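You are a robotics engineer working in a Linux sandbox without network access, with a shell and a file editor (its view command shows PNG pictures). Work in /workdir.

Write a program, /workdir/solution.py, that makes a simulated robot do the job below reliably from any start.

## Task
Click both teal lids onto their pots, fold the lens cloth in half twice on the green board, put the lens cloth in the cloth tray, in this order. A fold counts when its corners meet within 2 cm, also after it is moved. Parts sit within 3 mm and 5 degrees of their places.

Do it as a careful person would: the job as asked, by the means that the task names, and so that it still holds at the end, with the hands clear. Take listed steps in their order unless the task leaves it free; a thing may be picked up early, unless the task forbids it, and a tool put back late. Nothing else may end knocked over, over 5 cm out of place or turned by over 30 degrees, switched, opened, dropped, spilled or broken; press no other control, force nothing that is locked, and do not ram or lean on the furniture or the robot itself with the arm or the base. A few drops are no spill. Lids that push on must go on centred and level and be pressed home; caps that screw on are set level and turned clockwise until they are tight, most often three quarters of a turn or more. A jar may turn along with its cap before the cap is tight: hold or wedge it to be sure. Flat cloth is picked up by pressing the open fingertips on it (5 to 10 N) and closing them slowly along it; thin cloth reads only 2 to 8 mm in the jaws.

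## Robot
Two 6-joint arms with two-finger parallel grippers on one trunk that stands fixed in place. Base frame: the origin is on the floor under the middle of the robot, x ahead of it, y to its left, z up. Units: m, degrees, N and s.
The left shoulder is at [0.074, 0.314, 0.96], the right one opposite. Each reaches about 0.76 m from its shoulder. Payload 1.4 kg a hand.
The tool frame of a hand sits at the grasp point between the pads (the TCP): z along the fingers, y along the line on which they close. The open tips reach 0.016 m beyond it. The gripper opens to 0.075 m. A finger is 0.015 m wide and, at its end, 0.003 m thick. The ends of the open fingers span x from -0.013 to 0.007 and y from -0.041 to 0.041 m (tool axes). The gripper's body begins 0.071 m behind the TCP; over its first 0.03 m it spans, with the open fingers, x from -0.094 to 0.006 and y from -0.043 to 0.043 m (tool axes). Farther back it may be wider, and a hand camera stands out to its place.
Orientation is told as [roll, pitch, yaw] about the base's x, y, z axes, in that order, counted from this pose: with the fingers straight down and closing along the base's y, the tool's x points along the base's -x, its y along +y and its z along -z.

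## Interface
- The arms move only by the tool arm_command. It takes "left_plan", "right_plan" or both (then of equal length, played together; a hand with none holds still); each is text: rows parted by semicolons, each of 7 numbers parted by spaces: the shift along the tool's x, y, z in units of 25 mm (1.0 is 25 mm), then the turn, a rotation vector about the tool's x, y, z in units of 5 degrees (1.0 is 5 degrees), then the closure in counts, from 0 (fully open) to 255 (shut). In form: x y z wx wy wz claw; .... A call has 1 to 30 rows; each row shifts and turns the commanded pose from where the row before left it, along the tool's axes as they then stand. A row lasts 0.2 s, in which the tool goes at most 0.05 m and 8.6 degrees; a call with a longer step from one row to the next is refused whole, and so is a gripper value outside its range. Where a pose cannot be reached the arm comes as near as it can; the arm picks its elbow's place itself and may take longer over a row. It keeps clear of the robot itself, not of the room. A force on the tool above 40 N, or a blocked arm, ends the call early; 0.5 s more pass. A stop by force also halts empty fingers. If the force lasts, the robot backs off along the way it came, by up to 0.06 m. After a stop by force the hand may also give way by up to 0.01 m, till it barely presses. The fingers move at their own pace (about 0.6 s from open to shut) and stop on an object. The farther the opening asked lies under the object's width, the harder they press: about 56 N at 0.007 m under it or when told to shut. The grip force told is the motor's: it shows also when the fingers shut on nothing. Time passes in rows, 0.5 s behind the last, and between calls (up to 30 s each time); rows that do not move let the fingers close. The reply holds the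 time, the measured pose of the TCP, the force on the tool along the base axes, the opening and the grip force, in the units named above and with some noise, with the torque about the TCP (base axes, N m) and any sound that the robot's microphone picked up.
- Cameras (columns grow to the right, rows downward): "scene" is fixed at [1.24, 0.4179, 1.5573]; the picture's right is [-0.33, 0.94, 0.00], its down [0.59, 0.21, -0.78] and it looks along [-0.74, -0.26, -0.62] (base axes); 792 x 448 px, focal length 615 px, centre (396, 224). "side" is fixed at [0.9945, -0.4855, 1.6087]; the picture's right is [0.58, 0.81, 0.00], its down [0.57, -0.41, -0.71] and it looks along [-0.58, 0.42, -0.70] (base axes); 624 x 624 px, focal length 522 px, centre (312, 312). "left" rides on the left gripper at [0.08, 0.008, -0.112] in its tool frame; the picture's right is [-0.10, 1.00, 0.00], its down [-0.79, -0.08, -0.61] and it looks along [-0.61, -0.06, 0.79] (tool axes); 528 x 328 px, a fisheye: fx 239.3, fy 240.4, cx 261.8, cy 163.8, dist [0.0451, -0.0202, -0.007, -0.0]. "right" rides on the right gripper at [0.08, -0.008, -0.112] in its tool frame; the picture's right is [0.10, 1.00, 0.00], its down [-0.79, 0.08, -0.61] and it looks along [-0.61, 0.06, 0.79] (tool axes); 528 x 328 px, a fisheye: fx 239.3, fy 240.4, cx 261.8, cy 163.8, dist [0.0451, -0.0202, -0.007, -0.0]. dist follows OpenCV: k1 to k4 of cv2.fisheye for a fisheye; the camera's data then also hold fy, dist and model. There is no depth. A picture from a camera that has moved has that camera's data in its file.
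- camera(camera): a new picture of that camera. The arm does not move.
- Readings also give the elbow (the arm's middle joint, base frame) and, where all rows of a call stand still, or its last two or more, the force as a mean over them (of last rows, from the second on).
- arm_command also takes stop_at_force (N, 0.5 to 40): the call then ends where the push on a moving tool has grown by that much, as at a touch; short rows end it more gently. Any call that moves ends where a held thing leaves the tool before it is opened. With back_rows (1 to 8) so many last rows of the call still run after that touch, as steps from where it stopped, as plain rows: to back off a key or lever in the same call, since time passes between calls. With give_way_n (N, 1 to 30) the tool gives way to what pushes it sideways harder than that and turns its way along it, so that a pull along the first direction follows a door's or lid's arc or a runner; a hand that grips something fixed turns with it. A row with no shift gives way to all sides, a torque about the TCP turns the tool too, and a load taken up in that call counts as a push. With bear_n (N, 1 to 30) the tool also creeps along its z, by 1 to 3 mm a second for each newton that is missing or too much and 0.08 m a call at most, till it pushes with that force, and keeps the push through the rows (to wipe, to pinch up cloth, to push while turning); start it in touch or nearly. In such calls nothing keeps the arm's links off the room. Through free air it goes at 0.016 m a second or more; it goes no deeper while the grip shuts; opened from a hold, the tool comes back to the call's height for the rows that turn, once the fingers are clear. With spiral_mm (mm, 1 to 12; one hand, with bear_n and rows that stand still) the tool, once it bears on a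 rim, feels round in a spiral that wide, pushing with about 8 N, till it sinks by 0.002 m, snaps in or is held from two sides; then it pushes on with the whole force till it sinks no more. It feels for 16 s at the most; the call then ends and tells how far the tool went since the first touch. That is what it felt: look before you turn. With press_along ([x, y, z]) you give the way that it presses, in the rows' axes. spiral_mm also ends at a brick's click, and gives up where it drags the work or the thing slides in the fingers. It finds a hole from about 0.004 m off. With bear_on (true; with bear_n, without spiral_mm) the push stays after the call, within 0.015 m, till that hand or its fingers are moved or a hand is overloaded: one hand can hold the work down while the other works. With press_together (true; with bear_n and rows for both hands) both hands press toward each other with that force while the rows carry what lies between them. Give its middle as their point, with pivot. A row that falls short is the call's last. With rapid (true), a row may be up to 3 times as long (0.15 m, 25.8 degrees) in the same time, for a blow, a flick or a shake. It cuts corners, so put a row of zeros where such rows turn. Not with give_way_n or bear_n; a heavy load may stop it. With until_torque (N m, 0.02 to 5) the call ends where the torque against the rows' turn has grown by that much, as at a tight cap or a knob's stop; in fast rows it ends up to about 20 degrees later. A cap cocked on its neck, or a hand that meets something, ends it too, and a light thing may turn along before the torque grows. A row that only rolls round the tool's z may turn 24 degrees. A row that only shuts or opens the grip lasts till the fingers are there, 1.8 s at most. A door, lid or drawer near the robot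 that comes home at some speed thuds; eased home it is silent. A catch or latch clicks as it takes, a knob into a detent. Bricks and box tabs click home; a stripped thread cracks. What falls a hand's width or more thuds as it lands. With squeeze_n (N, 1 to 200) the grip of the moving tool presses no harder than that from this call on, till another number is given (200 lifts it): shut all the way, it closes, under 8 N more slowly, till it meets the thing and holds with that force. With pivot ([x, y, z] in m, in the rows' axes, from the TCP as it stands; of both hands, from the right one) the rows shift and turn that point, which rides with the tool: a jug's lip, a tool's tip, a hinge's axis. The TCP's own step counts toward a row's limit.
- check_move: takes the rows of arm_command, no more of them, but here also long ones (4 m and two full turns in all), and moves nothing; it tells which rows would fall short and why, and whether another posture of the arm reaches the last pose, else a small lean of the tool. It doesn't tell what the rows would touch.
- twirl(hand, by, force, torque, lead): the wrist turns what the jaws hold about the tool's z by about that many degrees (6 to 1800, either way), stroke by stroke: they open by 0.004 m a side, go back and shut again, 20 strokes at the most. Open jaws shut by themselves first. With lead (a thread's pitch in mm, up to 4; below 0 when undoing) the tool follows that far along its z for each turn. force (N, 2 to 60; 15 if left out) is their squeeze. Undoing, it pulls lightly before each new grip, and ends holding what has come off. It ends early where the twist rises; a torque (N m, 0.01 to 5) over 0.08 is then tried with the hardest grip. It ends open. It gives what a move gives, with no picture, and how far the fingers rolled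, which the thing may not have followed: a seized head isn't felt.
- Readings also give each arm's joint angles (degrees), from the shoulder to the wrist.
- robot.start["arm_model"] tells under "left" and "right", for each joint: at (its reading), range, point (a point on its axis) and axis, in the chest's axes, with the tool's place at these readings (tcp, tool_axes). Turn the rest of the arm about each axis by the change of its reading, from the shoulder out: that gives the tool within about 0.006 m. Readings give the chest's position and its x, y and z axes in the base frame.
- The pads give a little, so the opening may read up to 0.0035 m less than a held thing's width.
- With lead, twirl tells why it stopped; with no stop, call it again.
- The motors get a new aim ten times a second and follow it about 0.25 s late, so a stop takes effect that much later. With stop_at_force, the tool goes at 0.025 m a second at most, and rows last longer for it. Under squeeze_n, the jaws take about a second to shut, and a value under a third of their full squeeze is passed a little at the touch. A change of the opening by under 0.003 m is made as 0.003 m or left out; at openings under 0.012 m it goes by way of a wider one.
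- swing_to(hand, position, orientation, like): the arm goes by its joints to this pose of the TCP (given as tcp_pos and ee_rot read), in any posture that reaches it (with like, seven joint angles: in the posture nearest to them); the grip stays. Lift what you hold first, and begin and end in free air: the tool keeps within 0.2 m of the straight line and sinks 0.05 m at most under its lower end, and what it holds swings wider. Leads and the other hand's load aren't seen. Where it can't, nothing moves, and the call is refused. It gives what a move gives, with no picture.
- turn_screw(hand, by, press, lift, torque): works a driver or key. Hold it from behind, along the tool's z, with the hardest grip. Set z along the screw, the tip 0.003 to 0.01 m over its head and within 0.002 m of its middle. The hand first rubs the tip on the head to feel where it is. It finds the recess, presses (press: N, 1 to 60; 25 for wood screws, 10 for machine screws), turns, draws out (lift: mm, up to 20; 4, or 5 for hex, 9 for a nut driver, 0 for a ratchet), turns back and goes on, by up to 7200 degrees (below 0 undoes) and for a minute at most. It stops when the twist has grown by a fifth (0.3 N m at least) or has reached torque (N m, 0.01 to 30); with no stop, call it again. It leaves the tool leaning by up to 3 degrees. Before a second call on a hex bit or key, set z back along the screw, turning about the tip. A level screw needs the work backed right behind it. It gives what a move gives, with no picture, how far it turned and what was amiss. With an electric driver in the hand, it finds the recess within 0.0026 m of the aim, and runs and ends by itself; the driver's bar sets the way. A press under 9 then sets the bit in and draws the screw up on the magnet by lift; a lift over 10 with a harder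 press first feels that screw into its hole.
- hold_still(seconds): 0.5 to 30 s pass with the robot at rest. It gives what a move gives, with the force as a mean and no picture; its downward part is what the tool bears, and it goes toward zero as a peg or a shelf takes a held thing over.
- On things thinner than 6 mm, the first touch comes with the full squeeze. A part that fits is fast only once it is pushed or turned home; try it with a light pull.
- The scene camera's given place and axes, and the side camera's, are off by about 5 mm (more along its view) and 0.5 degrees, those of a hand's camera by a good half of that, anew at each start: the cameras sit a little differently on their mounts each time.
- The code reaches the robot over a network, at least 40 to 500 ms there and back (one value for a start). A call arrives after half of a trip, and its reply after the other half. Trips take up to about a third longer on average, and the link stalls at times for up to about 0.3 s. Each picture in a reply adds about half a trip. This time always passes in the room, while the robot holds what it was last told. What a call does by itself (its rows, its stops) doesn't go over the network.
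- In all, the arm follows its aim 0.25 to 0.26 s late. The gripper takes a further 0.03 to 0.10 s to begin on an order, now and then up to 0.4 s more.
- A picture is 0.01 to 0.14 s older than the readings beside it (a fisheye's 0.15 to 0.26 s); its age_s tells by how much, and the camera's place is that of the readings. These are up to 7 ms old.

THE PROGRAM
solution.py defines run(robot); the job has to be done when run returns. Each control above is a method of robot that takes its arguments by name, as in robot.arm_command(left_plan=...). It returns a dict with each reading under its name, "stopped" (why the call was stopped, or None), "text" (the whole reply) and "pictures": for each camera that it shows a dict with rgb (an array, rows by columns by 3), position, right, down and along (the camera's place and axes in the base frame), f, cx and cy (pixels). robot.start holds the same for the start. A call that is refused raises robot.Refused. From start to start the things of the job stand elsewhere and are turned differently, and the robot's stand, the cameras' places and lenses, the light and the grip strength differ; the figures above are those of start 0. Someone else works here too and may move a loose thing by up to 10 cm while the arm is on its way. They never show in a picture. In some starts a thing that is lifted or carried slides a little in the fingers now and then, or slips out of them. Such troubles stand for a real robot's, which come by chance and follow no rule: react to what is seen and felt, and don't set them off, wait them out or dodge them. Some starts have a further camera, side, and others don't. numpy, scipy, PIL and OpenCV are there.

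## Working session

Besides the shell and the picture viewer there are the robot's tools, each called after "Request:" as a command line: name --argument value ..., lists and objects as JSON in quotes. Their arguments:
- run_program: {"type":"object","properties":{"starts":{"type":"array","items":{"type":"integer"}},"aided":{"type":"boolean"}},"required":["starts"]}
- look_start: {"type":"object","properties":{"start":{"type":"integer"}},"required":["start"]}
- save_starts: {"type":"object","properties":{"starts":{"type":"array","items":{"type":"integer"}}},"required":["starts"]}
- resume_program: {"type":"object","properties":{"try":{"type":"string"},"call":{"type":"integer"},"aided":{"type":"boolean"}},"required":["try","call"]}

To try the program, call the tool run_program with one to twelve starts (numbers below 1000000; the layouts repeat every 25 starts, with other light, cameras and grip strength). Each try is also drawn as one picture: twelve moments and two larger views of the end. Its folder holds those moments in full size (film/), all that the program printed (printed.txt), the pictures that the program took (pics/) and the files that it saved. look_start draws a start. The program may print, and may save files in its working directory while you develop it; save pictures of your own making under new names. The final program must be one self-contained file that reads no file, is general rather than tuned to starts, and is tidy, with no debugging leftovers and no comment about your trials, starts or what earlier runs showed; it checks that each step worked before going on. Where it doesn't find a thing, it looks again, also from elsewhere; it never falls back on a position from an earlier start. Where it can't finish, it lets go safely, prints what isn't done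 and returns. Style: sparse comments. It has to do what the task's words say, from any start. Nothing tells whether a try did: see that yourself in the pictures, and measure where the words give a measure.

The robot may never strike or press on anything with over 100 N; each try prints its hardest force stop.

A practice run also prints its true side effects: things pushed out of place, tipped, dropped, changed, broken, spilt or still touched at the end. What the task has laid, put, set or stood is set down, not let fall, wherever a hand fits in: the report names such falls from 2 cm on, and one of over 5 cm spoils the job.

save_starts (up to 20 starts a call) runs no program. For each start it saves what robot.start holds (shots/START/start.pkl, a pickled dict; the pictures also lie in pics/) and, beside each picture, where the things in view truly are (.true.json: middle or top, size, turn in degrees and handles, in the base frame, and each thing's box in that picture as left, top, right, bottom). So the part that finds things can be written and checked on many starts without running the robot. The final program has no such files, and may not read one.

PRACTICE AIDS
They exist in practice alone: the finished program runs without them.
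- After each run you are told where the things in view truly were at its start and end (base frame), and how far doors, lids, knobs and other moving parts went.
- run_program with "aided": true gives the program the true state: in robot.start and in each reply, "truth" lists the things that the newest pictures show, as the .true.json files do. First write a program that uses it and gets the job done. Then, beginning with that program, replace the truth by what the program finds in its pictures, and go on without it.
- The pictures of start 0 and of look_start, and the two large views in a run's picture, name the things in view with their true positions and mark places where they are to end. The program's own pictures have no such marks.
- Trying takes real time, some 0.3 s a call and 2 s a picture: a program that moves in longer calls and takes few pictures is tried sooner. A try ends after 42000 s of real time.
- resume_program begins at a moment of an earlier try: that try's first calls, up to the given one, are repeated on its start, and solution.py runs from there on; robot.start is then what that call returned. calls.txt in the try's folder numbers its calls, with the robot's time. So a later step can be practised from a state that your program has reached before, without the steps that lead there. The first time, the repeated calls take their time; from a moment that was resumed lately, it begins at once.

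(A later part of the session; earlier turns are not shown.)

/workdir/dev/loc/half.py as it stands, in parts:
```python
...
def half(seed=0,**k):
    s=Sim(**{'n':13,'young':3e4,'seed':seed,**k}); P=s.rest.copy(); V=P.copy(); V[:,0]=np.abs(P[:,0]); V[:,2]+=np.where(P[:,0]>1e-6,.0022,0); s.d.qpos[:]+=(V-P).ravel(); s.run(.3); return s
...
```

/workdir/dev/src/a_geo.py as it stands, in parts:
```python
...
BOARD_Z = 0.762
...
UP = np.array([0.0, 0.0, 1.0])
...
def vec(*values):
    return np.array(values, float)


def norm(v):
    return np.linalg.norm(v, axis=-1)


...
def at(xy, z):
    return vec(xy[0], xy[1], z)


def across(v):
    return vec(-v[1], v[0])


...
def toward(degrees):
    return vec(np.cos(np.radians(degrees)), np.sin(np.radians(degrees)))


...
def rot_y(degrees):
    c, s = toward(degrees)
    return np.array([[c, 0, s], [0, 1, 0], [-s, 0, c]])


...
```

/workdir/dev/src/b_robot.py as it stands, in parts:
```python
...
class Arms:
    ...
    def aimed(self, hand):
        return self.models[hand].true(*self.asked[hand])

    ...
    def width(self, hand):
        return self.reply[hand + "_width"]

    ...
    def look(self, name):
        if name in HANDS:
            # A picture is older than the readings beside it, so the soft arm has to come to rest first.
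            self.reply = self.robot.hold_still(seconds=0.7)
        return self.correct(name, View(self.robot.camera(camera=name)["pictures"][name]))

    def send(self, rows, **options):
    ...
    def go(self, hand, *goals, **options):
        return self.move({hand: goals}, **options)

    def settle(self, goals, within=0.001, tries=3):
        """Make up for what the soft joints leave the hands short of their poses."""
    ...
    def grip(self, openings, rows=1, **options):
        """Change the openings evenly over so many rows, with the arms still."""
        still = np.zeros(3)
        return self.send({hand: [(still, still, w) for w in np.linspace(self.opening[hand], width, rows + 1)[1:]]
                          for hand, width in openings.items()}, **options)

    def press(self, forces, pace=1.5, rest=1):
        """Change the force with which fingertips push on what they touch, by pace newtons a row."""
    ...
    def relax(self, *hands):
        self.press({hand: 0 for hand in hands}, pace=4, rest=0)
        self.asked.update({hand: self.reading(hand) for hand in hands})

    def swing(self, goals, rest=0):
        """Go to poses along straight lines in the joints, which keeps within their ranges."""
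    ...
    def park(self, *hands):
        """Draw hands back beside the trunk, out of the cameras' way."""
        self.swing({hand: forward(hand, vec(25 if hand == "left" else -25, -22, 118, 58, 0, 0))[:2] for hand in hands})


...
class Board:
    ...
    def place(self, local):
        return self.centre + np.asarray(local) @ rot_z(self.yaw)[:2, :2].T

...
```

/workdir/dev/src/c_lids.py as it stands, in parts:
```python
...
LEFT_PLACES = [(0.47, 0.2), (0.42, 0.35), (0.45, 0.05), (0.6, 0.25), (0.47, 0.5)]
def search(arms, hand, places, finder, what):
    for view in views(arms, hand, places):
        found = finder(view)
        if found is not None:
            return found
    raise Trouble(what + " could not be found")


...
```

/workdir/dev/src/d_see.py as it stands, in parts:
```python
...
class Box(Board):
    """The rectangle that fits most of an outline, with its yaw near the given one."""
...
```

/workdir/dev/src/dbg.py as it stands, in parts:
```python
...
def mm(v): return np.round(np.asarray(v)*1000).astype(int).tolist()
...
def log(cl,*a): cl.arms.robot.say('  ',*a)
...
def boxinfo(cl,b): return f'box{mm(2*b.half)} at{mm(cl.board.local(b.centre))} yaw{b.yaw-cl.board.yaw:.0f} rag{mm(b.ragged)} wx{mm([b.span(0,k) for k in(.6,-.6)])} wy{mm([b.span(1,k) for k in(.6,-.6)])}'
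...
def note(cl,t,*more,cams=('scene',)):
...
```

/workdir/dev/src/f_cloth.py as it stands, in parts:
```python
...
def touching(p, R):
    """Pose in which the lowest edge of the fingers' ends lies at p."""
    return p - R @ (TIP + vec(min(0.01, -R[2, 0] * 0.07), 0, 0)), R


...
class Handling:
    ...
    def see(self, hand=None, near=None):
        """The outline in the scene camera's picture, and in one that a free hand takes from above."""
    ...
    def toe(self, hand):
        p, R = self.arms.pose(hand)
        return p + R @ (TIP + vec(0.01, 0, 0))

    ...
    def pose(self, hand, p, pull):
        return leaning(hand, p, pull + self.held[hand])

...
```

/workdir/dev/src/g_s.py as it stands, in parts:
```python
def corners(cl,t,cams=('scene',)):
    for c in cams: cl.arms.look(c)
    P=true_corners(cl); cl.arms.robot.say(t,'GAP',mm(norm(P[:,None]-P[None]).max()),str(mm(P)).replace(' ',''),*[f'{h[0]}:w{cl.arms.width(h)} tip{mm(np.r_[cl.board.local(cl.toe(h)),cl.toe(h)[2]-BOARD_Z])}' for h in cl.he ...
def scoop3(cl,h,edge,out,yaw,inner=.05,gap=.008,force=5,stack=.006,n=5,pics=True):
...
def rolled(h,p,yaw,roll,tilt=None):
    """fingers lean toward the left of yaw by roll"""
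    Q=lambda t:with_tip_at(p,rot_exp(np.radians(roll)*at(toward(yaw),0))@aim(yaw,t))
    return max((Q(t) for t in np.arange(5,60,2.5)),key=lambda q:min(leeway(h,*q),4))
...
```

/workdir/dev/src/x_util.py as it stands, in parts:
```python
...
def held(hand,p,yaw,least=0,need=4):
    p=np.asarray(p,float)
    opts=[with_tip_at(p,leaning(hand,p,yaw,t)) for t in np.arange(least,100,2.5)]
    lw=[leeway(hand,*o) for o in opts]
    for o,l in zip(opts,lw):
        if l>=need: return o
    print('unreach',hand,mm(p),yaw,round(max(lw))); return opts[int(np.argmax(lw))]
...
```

```bash
cd /workdir/dev; cat ../runs/112_start24/notes.txt; W=.36 PX=260 python3 v.py crop 5 300 112_24:5-60
```

```text
[4] t486 quarter box[160, 162] at[-55, 45] yaw-0 rag3 wx[160, 161] wy[166, 160] GAP 6 rel[[0,-3],[-2,2],[2,3],[1,-1]] open 0.25 top 32
[32] t516    scoop [[9,0,6],(1,6,0.0278),(2,5,0.024),(2,5,0.0212),(3,5,0.0151),(4,6,0.0122),(4,7,0.0012),(0.0012,52.0)]
[35] t518 scooped GAP 18 [[20,105,4],[18,121,4],[25,122,4],[24,118,1]] r:w0.0012 tip[-54, -16, 6]
[37] t520 lift GAP 17 [[20,98,3],[18,114,3],[25,114,3],[26,109,1]] r:w0.0012 tip[-66, -1, 68]
[39] t523 hang GAP 112 [[-30,26,47],[5,79,2],[5,77,1],[-68,-5,15]] r:w0.0012 tip[-64, 66, 191]
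[42] t527 half GAP 105 [[-58,129,11],[-17,85,2],[-16,88,1],[-114,52,8]] r:w0.0012 tip[-61, 50, 90]
[44] t529 laid GAP 111 [[-56,81,18],[-16,85,1],[-17,88,1],[-120,47,1]] r:w0.0012 tip[-59, -60, 15]
[45] t531 open GAP 112 [[-55,81,18],[-16,85,1],[-16,88,1],[-120,47,1]] r:w0.0137 tip[-58, -59, 15]
[49] t536 done GAP 112 [[-55,81,18],[-16,85,1],[-16,88,1],[-120,47,1]]
[53] t542 quarter box[114, 174] at[-65, 40] yaw-5 rag12 wx[121, 95] wy[151, 142] GAP 112 rel[[-3,5],[36,10],[36,13],[-69,-28]] open 0.18 top 59
```

View /workdir/dev/s1.png

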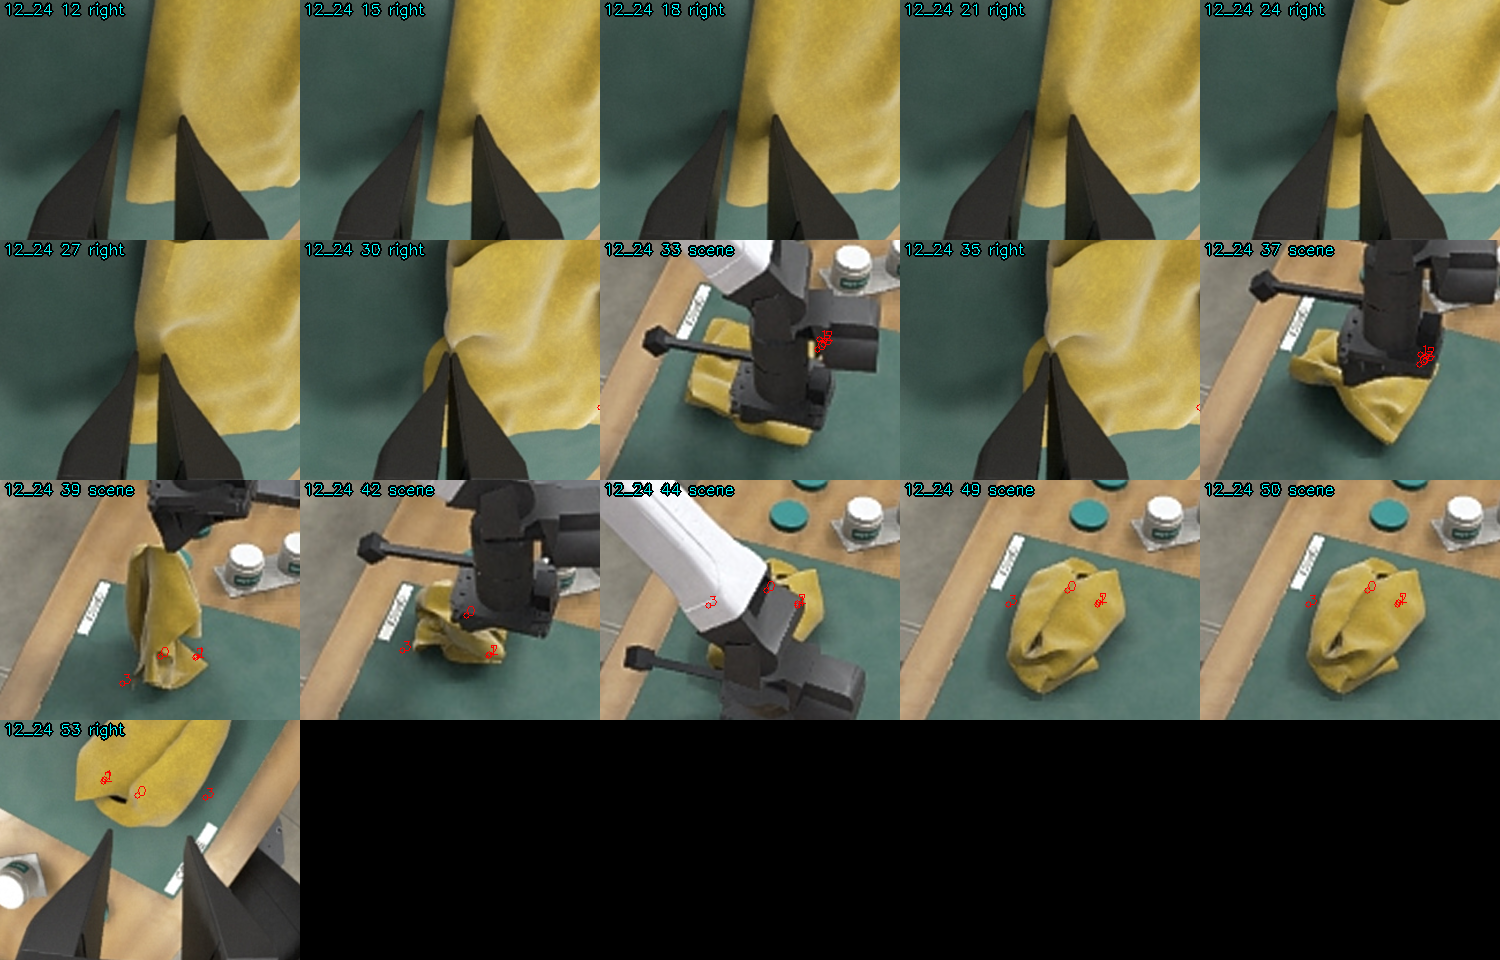

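```bash
cd /workdir/dev; cat >> src/g_s.py <<'EOF'
def spade(cl,h,side,along=0,roll=45,w=.035,force=3,path=((.008,0),(.016,0),(.024,0)),yaw=None,box=None,close=True):
    a=cl.arms; B=cl.board
    b=box or Box(cl.see(h).rim,B.yaw); note(cl,'quarter',boxinfo(cl,b)); out=b.yaw+side; d=toward(side)
    E=at(b.place(d*b.half+across(d)*along),BOARD_Z); yaw=b.yaw+(yaw if yaw is not None else side-90); O=at(toward(out),0); sg=np.sign(np.sin(np.radians(out-yaw)))
    def low(inn,z,o=w):
        P,R=rolled(h,E-O*inn+z*UP,yaw,-sg*roll); c=R[:,1]*np.sign(R[2,1]); return P+c*o/2,R,o
    a.swing({h:low(-.02,.09)}); a.go(h,low(-.02,.02),rest=1); a.settle({h:low(-.02,.015)},.001,2); a.go(h,low(-.02,.003),step=.006); a.press({h:-force*UP}); a.look(h)
    R=a.aimed(h)[1]; log(cl,'tilt',np.round(np.degrees(np.arcsin(R[2,0]))),'z',mm((a.pose(h)[0]-low(-.02,0)[0])))
    last=vec(-.02,0); z=np.zeros(3); tr=[]
    for q in ((0,0),)+tuple(path):
        q=vec(*q); v=a.asked[h][1].T@(-O*(q-last)[0]+UP*(q-last)[1]); k=int(np.ceil(norm(v)/.004)); last=q
        st=a.send({h:[(v/k,z,w)]*k+[(z,z,w)]}); e=a.pose(h)[0]-low(0,0)[0]; tr.append(mm([-e@O,e[2]])); a.look(h)
    corners(cl,'in '+str(tr))
    if close:
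        c=R[:,1]*np.sign(R[2,1]); v=a.asked[h][1].T@(-c*w/2); n=5
        a.send({h:[(v/n,z,o) for o in np.linspace(w,0,n+1)[1:]]+[(z,z,0.)]*2},squeeze_n=200); a.grip({h:0}); a.relax(h); cl.held[h]=0.; corners(cl,'closed',(h,))
        p,R=a.aimed(h); a.go(h,(p+.03*UP,R),step=.01,rest=1); corners(cl,'lift',('scene',h))
    return b
EOF
./x 'spade(cl,"left",90,along=-.035)' g_s.py
```

```text
built
```

Request:
resume_program --try "108_start24" --call 251 --aided true

```text
start 24: the program ran to its end; ended at 519 s after 33 calls; force stops 0; side effects: optics cloth is still touched; picture: runs/113_start24/film.png
truly, at the start (base frame, m): lens pad holder middle [0.57, 0.094, 0.774], turned 37.0 degrees; teal lid middle [0.449, 0.153, 0.756], turned -80.0 degrees; teal lid middle [0.442, 0.064, 0.756], turned -69.0 degrees; lens cloth middle [0.465, -0.514, 0.769], its own corners [[0.581, -0.49, 0.755], [0.527, -0.573, 0.752], [0.473, -0.557, 0.779], [0.388, -0.417, 0.751]], 30% lying open; green board top [0.526, -0.183, 0.762], turned -90.0 degrees; cloth tray top [0.461, 0.348, 0.754], turned -83.0 degrees; cloth tray middle [0.461, 0.348, 0.76], turned -83.0 degrees; green board middle [0.526, -0.183, 0.756], turned -90.0 degrees; memory chip middle [0.654, 0.494, 0.757], turned -90.0 degrees; microchip middle [0.654, 0.546, 0.757], turned -90.0 degrees
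truly, at the end (base frame, m): lens pad holder middle [0.57, 0.094, 0.774], turned 37.0 degrees; teal lid middle [0.449, 0.153, 0.756], turned -80.0 degrees; teal lid middle [0.442, 0.064, 0.756], turned -69.0 degrees; lens cloth middle [0.476, -0.138, 0.767], its own corners [[0.542, -0.063, 0.787], [0.539, -0.067, 0.783], [0.546, -0.06, 0.764], [0.55, -0.067, 0.764]], 25% lying open; green board top [0.526, -0.183, 0.762], turned -90.0 degrees; cloth tray top [0.461, 0.348, 0.754], turned -83.0 degrees; green board middle [0.526, -0.183, 0.756], turned -90.0 degrees; cordless keyboard middle [0.845, -0.175, 0.764], turned -92.0 degrees; cloth tray middle [0.461, 0.348, 0.76], turned -83.0 degrees
```

```bash
cd /workdir/dev; cat ../runs/113_start24/notes.txt; W=.3 PX=260 python3 v.py crop 5 300 113_24:5-60
```

```text
[4] t487 quarter box[161, 163] at[-54, 44] yaw-0 rag3 wx[162, 162] wy[166, 160] GAP 6 rel[[0,-3],[-2,2],[2,3],[1,-1]] open 0.25 top 32
[11] t498    tilt -4.0 z [1, 0, 7]
[24] t510 in [[-6, 7], [1, 7], [9, 7], [17, 7]] GAP 6 [[22,114,5],[20,117,3],[23,119,1],[24,116,1]]
[29] t515 closed GAP 15 [[23,114,16],[19,110,12],[20,119,3],[22,116,1]] l:w0.002 tip[-24, 97, 12]
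[33] t519 lift GAP 25 [[15,120,25],[12,116,21],[19,123,2],[23,116,2]] l:w0.002 tip[-31, 102, 23]
```

View /workdir/dev/s1.png

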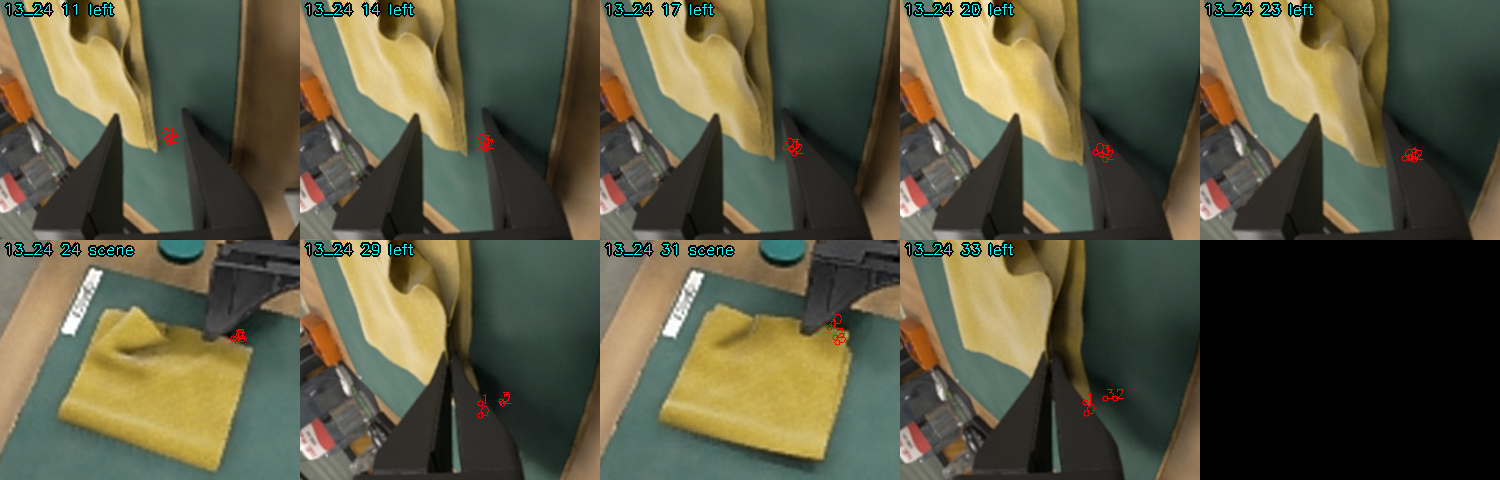

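```bash
cd /workdir/dev; ./x 'spade(cl,"left",90,along=-.035,roll=9,w=.06,force=7,path=((.008,0),(.016,0),(.024,0),(.032,0)))' g_s.py
```

```text
built
```

Request:
resume_program --try "108_start24" --call 251 --aided true

```text
start 24: the program ran to its end; ended at 521 s after 36 calls; force stops 0; side effects: optics kit is still touched; picture: runs/114_start24/film.png
truly, at the start (base frame, m): lens pad holder middle [0.57, 0.094, 0.774], turned 37.0 degrees; teal lid middle [0.449, 0.153, 0.756], turned -80.0 degrees; teal lid middle [0.442, 0.064, 0.756], turned -69.0 degrees; lens cloth middle [0.465, -0.514, 0.769], its own corners [[0.581, -0.49, 0.755], [0.527, -0.573, 0.752], [0.473, -0.557, 0.779], [0.388, -0.417, 0.751]], 30% lying open; green board top [0.526, -0.183, 0.762], turned -90.0 degrees; cloth tray top [0.461, 0.348, 0.754], turned -83.0 degrees; cloth tray middle [0.461, 0.348, 0.76], turned -83.0 degrees; green board middle [0.526, -0.183, 0.756], turned -90.0 degrees; memory chip middle [0.654, 0.494, 0.757], turned -90.0 degrees; microchip middle [0.654, 0.546, 0.757], turned -90.0 degrees
truly, at the end (base frame, m): lens pad holder middle [0.57, 0.094, 0.774], turned 37.0 degrees; teal lid middle [0.449, 0.153, 0.756], turned -80.0 degrees; teal lid middle [0.442, 0.064, 0.756], turned -69.0 degrees; lens cloth middle [0.477, -0.137, 0.766], its own corners [[0.549, -0.059, 0.764], [0.549, -0.062, 0.765], [0.552, -0.062, 0.764], [0.551, -0.066, 0.762]], 25% lying open; green board top [0.526, -0.183, 0.762], turned -90.0 degrees; cloth tray top [0.461, 0.348, 0.754], turned -83.0 degrees; green board middle [0.526, -0.183, 0.756], turned -90.0 degrees; cordless keyboard middle [0.845, -0.175, 0.764], turned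 -92.0 degrees; cloth tray middle [0.461, 0.348, 0.76], turned -83.0 degrees
```

```bash
cd /workdir/dev; cat ../runs/114_start24/notes.txt; W=.3 PX=260 python3 v.py crop 5 300 114_24:5-60
```

```text
[4] t487 quarter box[162, 163] at[-54, 44] yaw-0 rag3 wx[162, 162] wy[166, 160] GAP 6 rel[[0,-3],[-2,2],[2,3],[1,-1]] open 0.25 top 32
[11] t498    tilt -22.0 z [-2, 2, 10]
[27] t512 in [[-32, -31], [-1, 13], [-2, 12], [1, 30], [-6, 29]] GAP 6 [[23,115,4],[21,120,3],[25,121,3],[24,117,1]]
[32] t517 closed GAP 8 [[22,124,2],[22,121,2],[25,121,1],[24,117,0]] l:w0.0 tip[-29, 130, 6]
[36] t521 lift GAP 8 [[22,124,2],[22,121,3],[25,121,2],[24,117,0]] l:w0.0 tip[-33, 131, 7]
```

View /workdir/dev/s1.png

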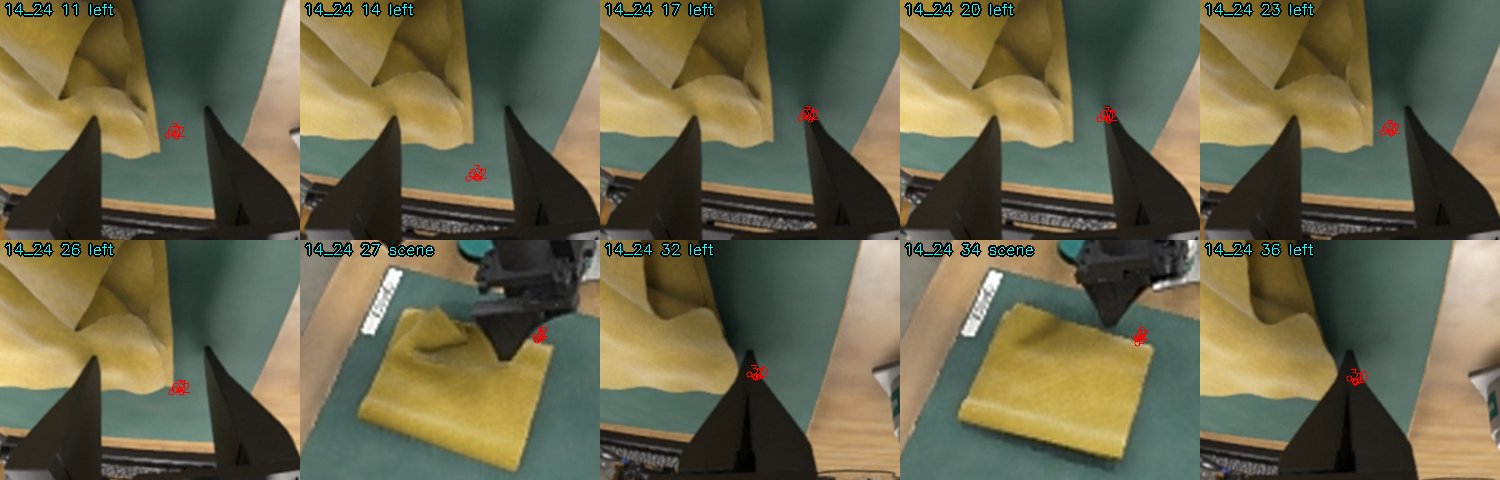

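```bash
cd /workdir/dev; ./x 'spade(cl,"right",90,along=-.035,roll=9,w=.06,force=5,path=((.008,0),(.016,0),(.024,0),(.032,0)))' g_s.py
```

```text
built
```

Request:
resume_program --try "108_start24" --call 251 --aided true

```text
start 24: the program ran to its end; ended at 520 s after 37 calls; force stops 0; side effects: optics cloth is still touched; picture: runs/115_start24/film.png
truly, at the start (base frame, m): lens pad holder middle [0.57, 0.094, 0.774], turned 37.0 degrees; teal lid middle [0.449, 0.153, 0.756], turned -80.0 degrees; teal lid middle [0.442, 0.064, 0.756], turned -69.0 degrees; lens cloth middle [0.465, -0.514, 0.769], its own corners [[0.581, -0.49, 0.755], [0.527, -0.573, 0.752], [0.473, -0.557, 0.779], [0.388, -0.417, 0.751]], 30% lying open; green board top [0.526, -0.183, 0.762], turned -90.0 degrees; cloth tray top [0.461, 0.348, 0.754], turned -83.0 degrees; cloth tray middle [0.461, 0.348, 0.76], turned -83.0 degrees; green board middle [0.526, -0.183, 0.756], turned -90.0 degrees; memory chip middle [0.654, 0.494, 0.757], turned -90.0 degrees; microchip middle [0.654, 0.546, 0.757], turned -90.0 degrees
truly, at the end (base frame, m): lens pad holder middle [0.57, 0.094, 0.774], turned 37.0 degrees; teal lid middle [0.449, 0.153, 0.756], turned -80.0 degrees; teal lid middle [0.442, 0.064, 0.756], turned -69.0 degrees; lens cloth middle [0.478, -0.139, 0.77], its own corners [[0.546, -0.083, 0.806], [0.537, -0.075, 0.782], [0.54, -0.081, 0.777], [0.539, -0.077, 0.781]], 23% lying open; green board top [0.526, -0.183, 0.762], turned -90.0 degrees; cloth tray top [0.461, 0.348, 0.754], turned -83.0 degrees; green board middle [0.526, -0.183, 0.756], turned -90.0 degrees; cloth tray middle [0.461, 0.348, 0.76], turned -83.0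 degrees; cordless keyboard middle [0.845, -0.175, 0.764], turned -92.0 degrees; relay middle [0.649, -0.496, 0.765], turned -82.0 degrees; water bottle middle [0.798, -0.412, 0.864], turned -125.0 degrees; relay middle [0.685, -0.491, 0.765], turned -82.0 degrees
```

```bash
cd /workdir/dev; cat ../runs/115_start24/notes.txt; W=.3 PX=260 python3 v.py crop 5 300 115_24:5-60
```

```text
[4] t486 quarter box[160, 162] at[-55, 45] yaw-0 rag3 wx[160, 161] wy[166, 160] GAP 6 rel[[0,-3],[-2,2],[2,3],[1,-1]] open 0.25 top 32
[12] t497    tilt -20.0 z [1, 2, 6]
[28] t511 in [[-18, 4], [-17, 3], [-16, 2], [-11, 2], [-2, 2]] GAP 30 [[26,93,16],[23,118,5],[25,121,4],[24,117,1]]
[33] t517 closed GAP 30 [[23,104,29],[15,112,6],[18,107,1],[12,109,1]] r:w0.0034 tip[-25, 95, 5]
[37] t520 lift GAP 30 [[19,100,44],[10,108,20],[13,102,15],[12,106,19]] r:w0.0034 tip[-30, 92, 21]
```

View /workdir/dev/s1.png

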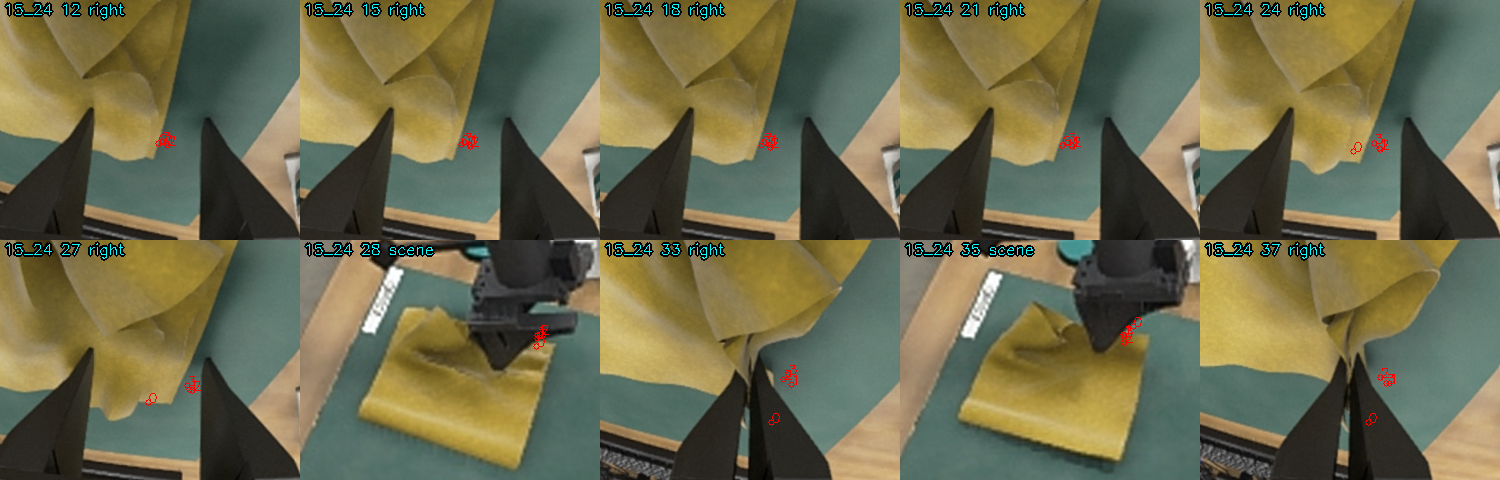

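```bash
cd /workdir/dev; cat >> src/g_s.py <<'EOF'
def sweep(cl,h,along=0,roll=18,w=.07,force=5,gap=.004,n=4,pics=True,extra=0):
    a=cl.arms; B=cl.board
    b=Box(cl.see(h).rim,B.yaw); note(cl,'quarter',boxinfo(cl,b))
    E=at(b.place((along,b.half[1]+gap)),BOARD_Z); yaw=b.yaw
    def low(z):
        P,R=rolled(h,E+z*UP,yaw,-roll); c=R[:,1]*np.sign(R[2,1]); R=rolled(h,E+c*w/2,yaw,-roll)[1]; R=R@rot_y(-extra); c=R[:,1]*np.sign(R[2,1]); return touching(E+z*UP+c*w/2,R)+(w,)
    a.swing({h:low(.09)}); a.go(h,low(.025),rest=1); a.settle({h:low(.02)},.001,2); a.go(h,low(.003),step=.006); a.press({h:-force*UP}); pics and a.look(h)
    R=a.aimed(h)[1]; tr=[round(np.degrees(np.arcsin(R[2,0])))]; z=np.zeros(3)
    def outer(): p,R=a.pose(h); c=R[:,1]*np.sign(R[2,1]); q=cl.toe(h)-c*a.width(h)/2-E; return mm([q@at(toward(yaw+90),0),q[2],a.width(h)])
    tr.append(outer())
    for o in list(np.linspace(w,.013,n+1)[1:])+[0]:
        a.grip({h:o},3,squeeze_n=200); tr.append(outer()); pics and a.look(h)
    a.relax(h); cl.held[h]=0.; corners(cl,'closed '+str(tr).replace(' ',''),()); return b
def away(cl,h,yaw,end,run=.2,L=.125,roll=30,pics=('scene',),top=.19):
    a=cl.arms; here=cl.toe(h); O=at(toward(yaw+90),0); P=lambda p,r=0:rolled(h,p,yaw,-r)
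    a.go(h,P(here+.03*UP,15),P(here+.07*UP-.01*O,10),step=.015,rest=1); corners(cl,'lift',pics)
    a.go(h,P(here+.12*UP-.02*O,10),P(here+top*UP-.02*O,10),step=.025,rest=3); corners(cl,'hang',pics)
    start=end-run*O+(L+.01)*UP
    a.go(h,P(at(start,BOARD_Z+top)),P(start),step=.03,rest=2)
    a.go(h,*[P(start+(end-start)*t,roll*t) for t in(.25,.5)],step=.025,rest=1); corners(cl,'half',pics)
    a.go(h,*[P(start+(end-start)*t,roll*t) for t in(.75,1)],step=.025,rest=1); corners(cl,'laid',pics)
    a.grip({h:.016},3); corners(cl,'open',pics); del cl.held[h]; p,R=a.aimed(h)
    a.go(h,(p-.035*R[:,2],R),step=.01); a.go(h,(p-.035*R[:,2]+.06*UP,R,.04),step=.02); a.park(h); corners(cl,'done',()); b=Box(cl.see(h).rim,yaw); note(cl,'quarter',boxinfo(cl,b))
def totray(cl,h='left',**k):
    tray=search(cl.arms,h,LEFT_PLACES[::-1],find_tray,'tray'); b=sweep(cl,h,**k)
    away(cl,h,tray.yaw,at(tray.place((k.get('along',0),.05)),tray.floor+.012),top=.24)
EOF
./x 'totray(cl,along=.025,roll=20)' g_s.py
```

```text
built
```

Request:
resume_program --try "108_start24" --call 251 --aided true

```text
start 24: the program ran to its end; ended at 545 s after 47 calls; force stops 0; side effects: none; picture: runs/116_start24/film.png
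truly, at the start (base frame, m): lens pad holder middle [0.57, 0.094, 0.774], turned 37.0 degrees; teal lid middle [0.449, 0.153, 0.756], turned -80.0 degrees; teal lid middle [0.442, 0.064, 0.756], turned -69.0 degrees; lens cloth middle [0.465, -0.514, 0.769], its own corners [[0.581, -0.49, 0.755], [0.527, -0.573, 0.752], [0.473, -0.557, 0.779], [0.388, -0.417, 0.751]], 30% lying open; green board top [0.526, -0.183, 0.762], turned -90.0 degrees; cloth tray top [0.461, 0.348, 0.754], turned -83.0 degrees; cloth tray middle [0.461, 0.348, 0.76], turned -83.0 degrees; green board middle [0.526, -0.183, 0.756], turned -90.0 degrees; memory chip middle [0.654, 0.494, 0.757], turned -90.0 degrees; microchip middle [0.654, 0.546, 0.757], turned -90.0 degrees
truly, at the end (base frame, m): lens pad holder middle [0.57, 0.094, 0.774], turned 37.0 degrees; teal lid middle [0.447, 0.154, 0.756], turned -77.0 degrees; teal lid middle [0.442, 0.064, 0.756], turned -69.0 degrees; lens cloth middle [0.485, 0.259, 0.759], its own corners [[0.527, 0.42, 0.772], [0.517, 0.418, 0.755], [0.577, 0.119, 0.757], [0.578, 0.126, 0.757]], 49% lying open; green board top [0.526, -0.183, 0.762], turned -90.0 degrees; cloth tray top [0.461, 0.348, 0.754], turned -83.0 degrees; cloth tray middle [0.461, 0.348, 0.76], turned -83.0 degrees; memory chip middle [0.654, 0.494, 0.757], turned -90.0 degrees; chip tray middle [0.67, 0.52, 0.753], turned -90.0 degrees; memory chip middle [0.686, 0.52, 0.757], turned -90.0 degrees; microchip middle [0.654, 0.546, 0.757], turned -90.0 degrees; green board middle [0.526, -0.183, 0.756], turned -90.0 degrees
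```

```bash
cd /workdir/dev; cat ../runs/116_start24/notes.txt; W=.36 PX=260 python3 v.py crop 5 300 116_24:8-70
```

```text
[6] t488 quarter box[161, 163] at[-54, 44] yaw-0 rag3 wx[162, 162] wy[166, 160] GAP 6 rel[[0,-3],[-2,2],[2,3],[1,-1]] open 0.25 top 32
[29] t519 closed [-19,[-1,6,70],[-5,7,56],[-11,7,42],[-16,7,27],[-23,7,12],[-28,8,2]] GAP 24 [[21,114,23],[7,115,4],[18,120,4],[21,117,2]] l:w0.0018 tip[-28, 99, 11]
[31] t521 lift GAP 98 [[10,96,97],[2,101,63],[20,121,4],[21,117,2]] l:w0.0018 tip[-34, 85, 71]
[33] t524 hang GAP 280 [[-22,47,268],[0,90,248],[22,127,4],[22,117,1]] l:w0.0018 tip[-31, 74, 245]
[36] t530 half GAP 288 [[12,493,75],[-10,499,50],[43,230,6],[52,219,15]] l:w0.0018 tip[-42, 490, 74]
[38] t532 laid GAP 300 [[-4,590,12],[-17,595,-7],[48,302,-5],[49,309,-5]] l:w0.0017 tip[-56, 588, 4]
[40] t534 open GAP 305 [[-4,603,10],[-14,601,-7],[48,302,-5],[49,309,-5]] l:w0.0158 tip[-56, 588, 3]
[43] t539 done GAP 305 [[-4,603,10],[-14,601,-7],[48,302,-5],[49,309,-5]]
[47] t545 quarter box[154, 322] at[-48, 460] yaw10 rag12 wx[157, 154] wy[329, 329] GAP 305 rel[[-24,149],[-34,147],[29,-151],[30,-144]] open 0.49 top 12
```

View /workdir/dev/s1.png

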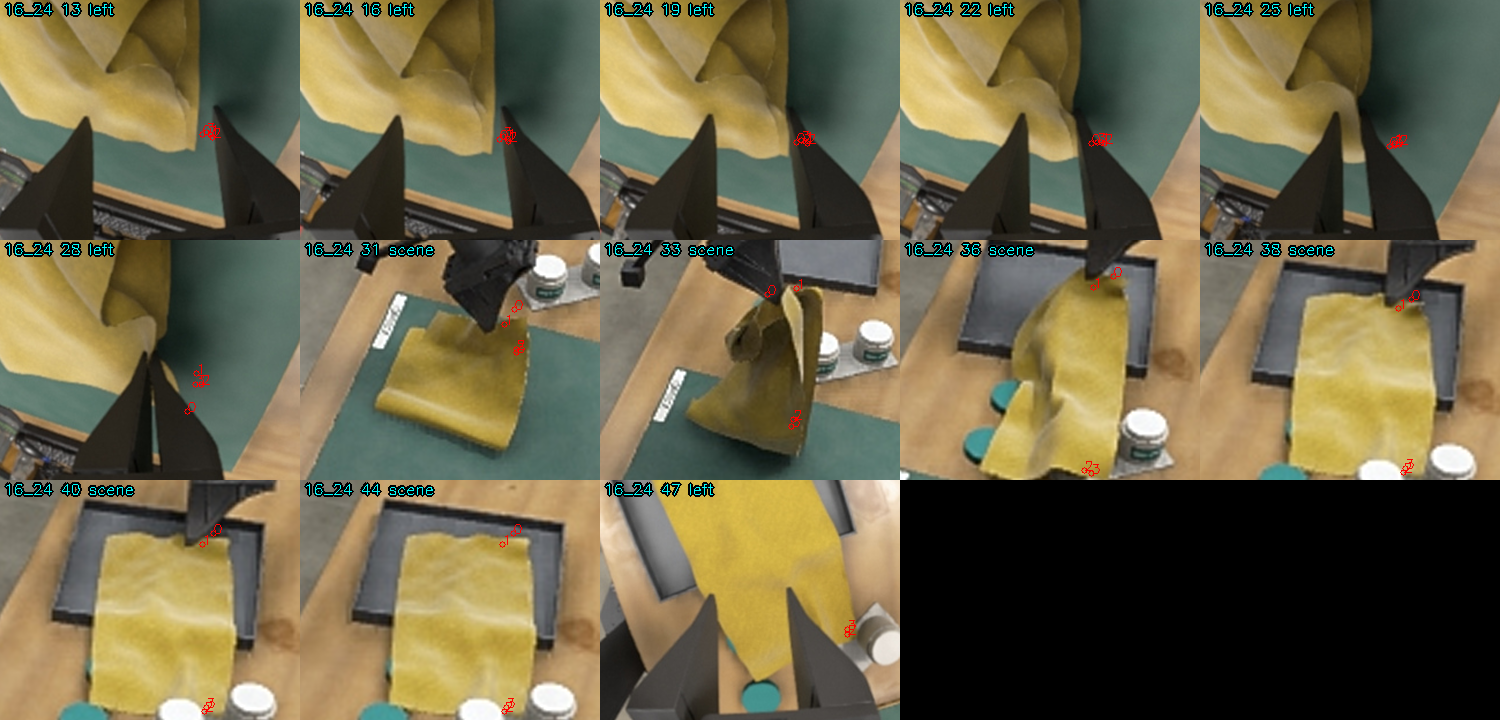

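```bash
cd /workdir/dev; cut -c1-230 ../runs/109_start24/notes.txt; grep -h "pinch l" ../runs/086_start24/notes.txt | head -5; ./x 'xfer(cl,"left",180,inner=.05,along=.02,end=(-.14,.05),yaw=-90,run=.2,roll=0,stack=.002,force=9,gap=.006)' g_s.py
```

```text
[4] t486 quarter box[160, 162] at[-55, 45] yaw-0 rag3 wx[160, 161] wy[166, 160] GAP 6 rel[[0,-3],[-2,2],[2,3],[1,-1]] open 0.25 top 32
[18] t516    scoop [[8,0,7],(4,6,0.049),(9,5,0.0402),(11,4,0.0298),(5,4,0.0202),(-3,4,0.0134),(-1,5,0.0038),(0.0036,7.6)]
[22] t521 hang GAP 92 [[58,198,88],[35,188,56],[48,138,61],[8,151,27]] r:w0.0035 tip[-51, 182, 185]
[24] t524 laid GAP 44 [[17,99,12],[-2,112,10],[34,87,14],[5,105,1]] r:w0.0036 tip[-48, -31, 10]
[25] t526 open GAP 42 [[15,95,3],[-2,113,6],[36,95,4],[5,106,1]] r:w0.0121 tip[-49, -32, 8]
[29] t532 done GAP 42 [[14,93,3],[-2,112,6],[36,95,4],[5,106,1]]
[33] t538 quarter box[159, 166] at[-55, 39] yaw7 rag13 wx[165, 152] wy[146, 169] GAP 42 rel[[1,-8],[-15,10],[23,-6],[-8,4]] open 0.25 top 35
[46] t560    scoop [[8,0,7],(3,7,0.049),(6,6,0.04),(10,5,0.0313),(11,4,0.0215),(6,5,0.0122),(-5,5,0.0036),(0.0035,8.5)]
[50] t566 hang GAP 93 [[46,189,120],[35,194,90],[13,142,76],[20,146,42]] r:w0.0034 tip[-54, 183, 187]
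[52] t569 laid GAP 45 [[30,55,12],[15,82,23],[15,65,12],[15,97,6]] r:w0.0036 tip[-51, -30, 11]
[53] t570 open GAP 42 [[30,57,10],[17,83,20],[15,66,13],[14,95,1]] r:w0.0124 tip[-51, -31, 10]
[57] t576 done GAP 43 [[30,55,9],[17,81,19],[15,66,13],[14,95,1]]
[42] t93    pinch l yaw -74 tilt 35.0 shift [-25, -16] off [2, -3, 9] w 0.0017
[131] t256    pinch l yaw -42 tilt 20.0 shift [0, -8] off [1, -1, 10] w 0.002
[192] t363    pinch l yaw -94 tilt 27.5 shift [-3, -8] off [-1, -2, 8] w 0.0019
built
```

Request:
resume_program --try "108_start24" --call 251 --aided true

```text
start 24: the program ran to its end; ended at 555 s after 53 calls; force stops 0; side effects: none; picture: runs/117_start24/film.png
truly, at the start (base frame, m): lens pad holder middle [0.57, 0.094, 0.774], turned 37.0 degrees; teal lid middle [0.449, 0.153, 0.756], turned -80.0 degrees; teal lid middle [0.442, 0.064, 0.756], turned -69.0 degrees; lens cloth middle [0.465, -0.514, 0.769], its own corners [[0.581, -0.49, 0.755], [0.527, -0.573, 0.752], [0.473, -0.557, 0.779], [0.388, -0.417, 0.751]], 30% lying open; green board top [0.526, -0.183, 0.762], turned -90.0 degrees; cloth tray top [0.461, 0.348, 0.754], turned -83.0 degrees; cloth tray middle [0.461, 0.348, 0.76], turned -83.0 degrees; green board middle [0.526, -0.183, 0.756], turned -90.0 degrees; memory chip middle [0.654, 0.494, 0.757], turned -90.0 degrees; microchip middle [0.654, 0.546, 0.757], turned -90.0 degrees
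truly, at the end (base frame, m): lens pad holder middle [0.57, 0.094, 0.774], turned 37.0 degrees; teal lid middle [0.449, 0.153, 0.756], turned -80.0 degrees; teal lid middle [0.442, 0.064, 0.756], turned -69.0 degrees; lens cloth middle [0.448, -0.108, 0.771], its own corners [[0.524, -0.051, 0.763], [0.519, -0.047, 0.765], [0.529, -0.058, 0.769], [0.538, -0.07, 0.766]], 24% lying open; green board top [0.526, -0.183, 0.762], turned -90.0 degrees; cloth tray top [0.461, 0.348, 0.754], turned -83.0 degrees; green board middle [0.526, -0.183, 0.756], turned -90.0 degrees
```

```bash
cd /workdir/dev; cat ../runs/117_start24/notes.txt; W=.36 PX=260 python3 v.py crop 5 300 117_24:8-70
```

```text
[4] t487 quarter box[161, 163] at[-54, 44] yaw0 rag3 wx[162, 162] wy[166, 160] GAP 6 rel[[0,-3],[-2,2],[2,3],[1,-1]] open 0.25 top 32
[32] t526    scoop [[-1,-7,13],(0,13,0.0475),(0,13,0.0374),(0,13,0.0304),(0,13,0.0203),(1,13,0.0132),(5,14,0.0044),(0.0044,10.0)]
[35] t528 scooped GAP 8 [[25,114,4],[24,121,3],[25,122,2],[25,117,1]] l:w0.0044 tip[-90, 20, 9]
[37] t530 lift GAP 10 [[35,117,3],[33,123,2],[31,125,2],[25,117,1]] l:w0.0042 tip[-75, 35, 48]
[39] t532 hang GAP 42 [[-3,69,82],[-11,67,81],[-12,58,69],[-28,42,63]] l:w0.0042 tip[-38, 46, 163]
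[42] t537 half GAP 33 [[34,125,1],[32,121,2],[30,114,1],[24,94,2]] l:w0.0042 tip[-41, 56, 81]
[44] t539 laid GAP 30 [[-3,132,1],[-9,136,3],[2,126,9],[11,113,3]] l:w0.0043 tip[-131, 57, 15]
[45] t540 open GAP 30 [[-3,132,1],[-9,136,3],[2,126,8],[11,113,4]] l:w0.0143 tip[-136, 58, 11]
[49] t548 done GAP 30 [[-3,132,1],[-8,136,3],[2,125,7],[11,113,4]]
[53] t555 quarter box[164, 153] at[-84, 80] yaw-8 rag6 wx[174, 159] wy[151, 153] GAP 30 rel[[-4,5],[-9,9],[2,-1],[11,-13]] open 0.24 top 30
```

View /workdir/dev/s1.png

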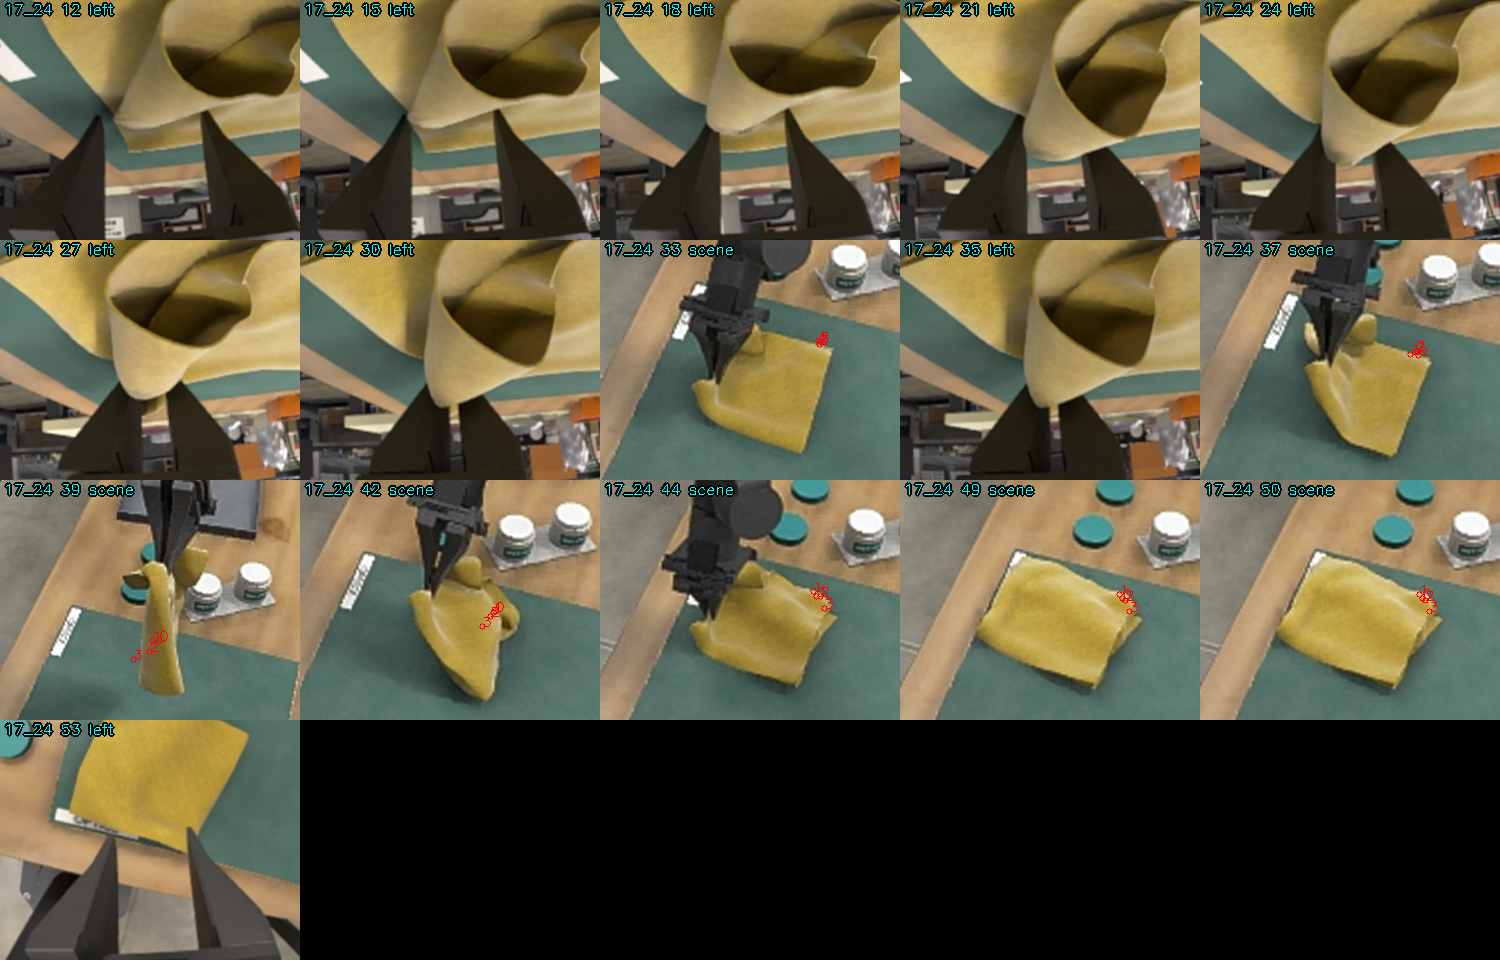

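```bash
cd /workdir/dev; cat >> src/g_s.py <<'EOF'
def trials(cl,L):
    a=cl.arms; B=cl.board
    for h,side,yaw,along,k in L:
        b=Box(cl.see(h).rim,B.yaw); out=b.yaw+side; d=toward(side); E=b.place(d*b.half+across(d)*along); yaw=b.yaw+yaw; O=at(toward(out),0)
        k=dict(k); inner=k.pop('inner',.05); scoop3(cl,h,E,out,yaw,inner,pics=False,**k); p,R=a.aimed(h); corners(cl,f'{h} {side} {along} {k} tilt{np.degrees(np.arcsin(R[2,0])):.0f}')
        a.go(h,(p+.05*UP+.015*O,R),step=.015,rest=1); corners(cl,'   lift',('scene',h))
        a.go(h,(p+.008*UP+(inner/2)*O,R),step=.015,rest=1); a.grip({h:.016},3); del cl.held[h]; p,R=a.aimed(h)
        a.go(h,(p-.035*R[:,2],R),step=.01); a.go(h,(p-.035*R[:,2]+.06*UP,R,.04),step=.02); a.park(h); corners(cl,'   down')
EOF
./x 'K=dict(stack=0,force=10,gap=.007); trials(cl,[("left",0,-90,.03,K),("right",90,0,-.03,K),("left",90,-15,-.02,K),("left",0,-75,.03,K)])' g_s.py
```

```text
built
```

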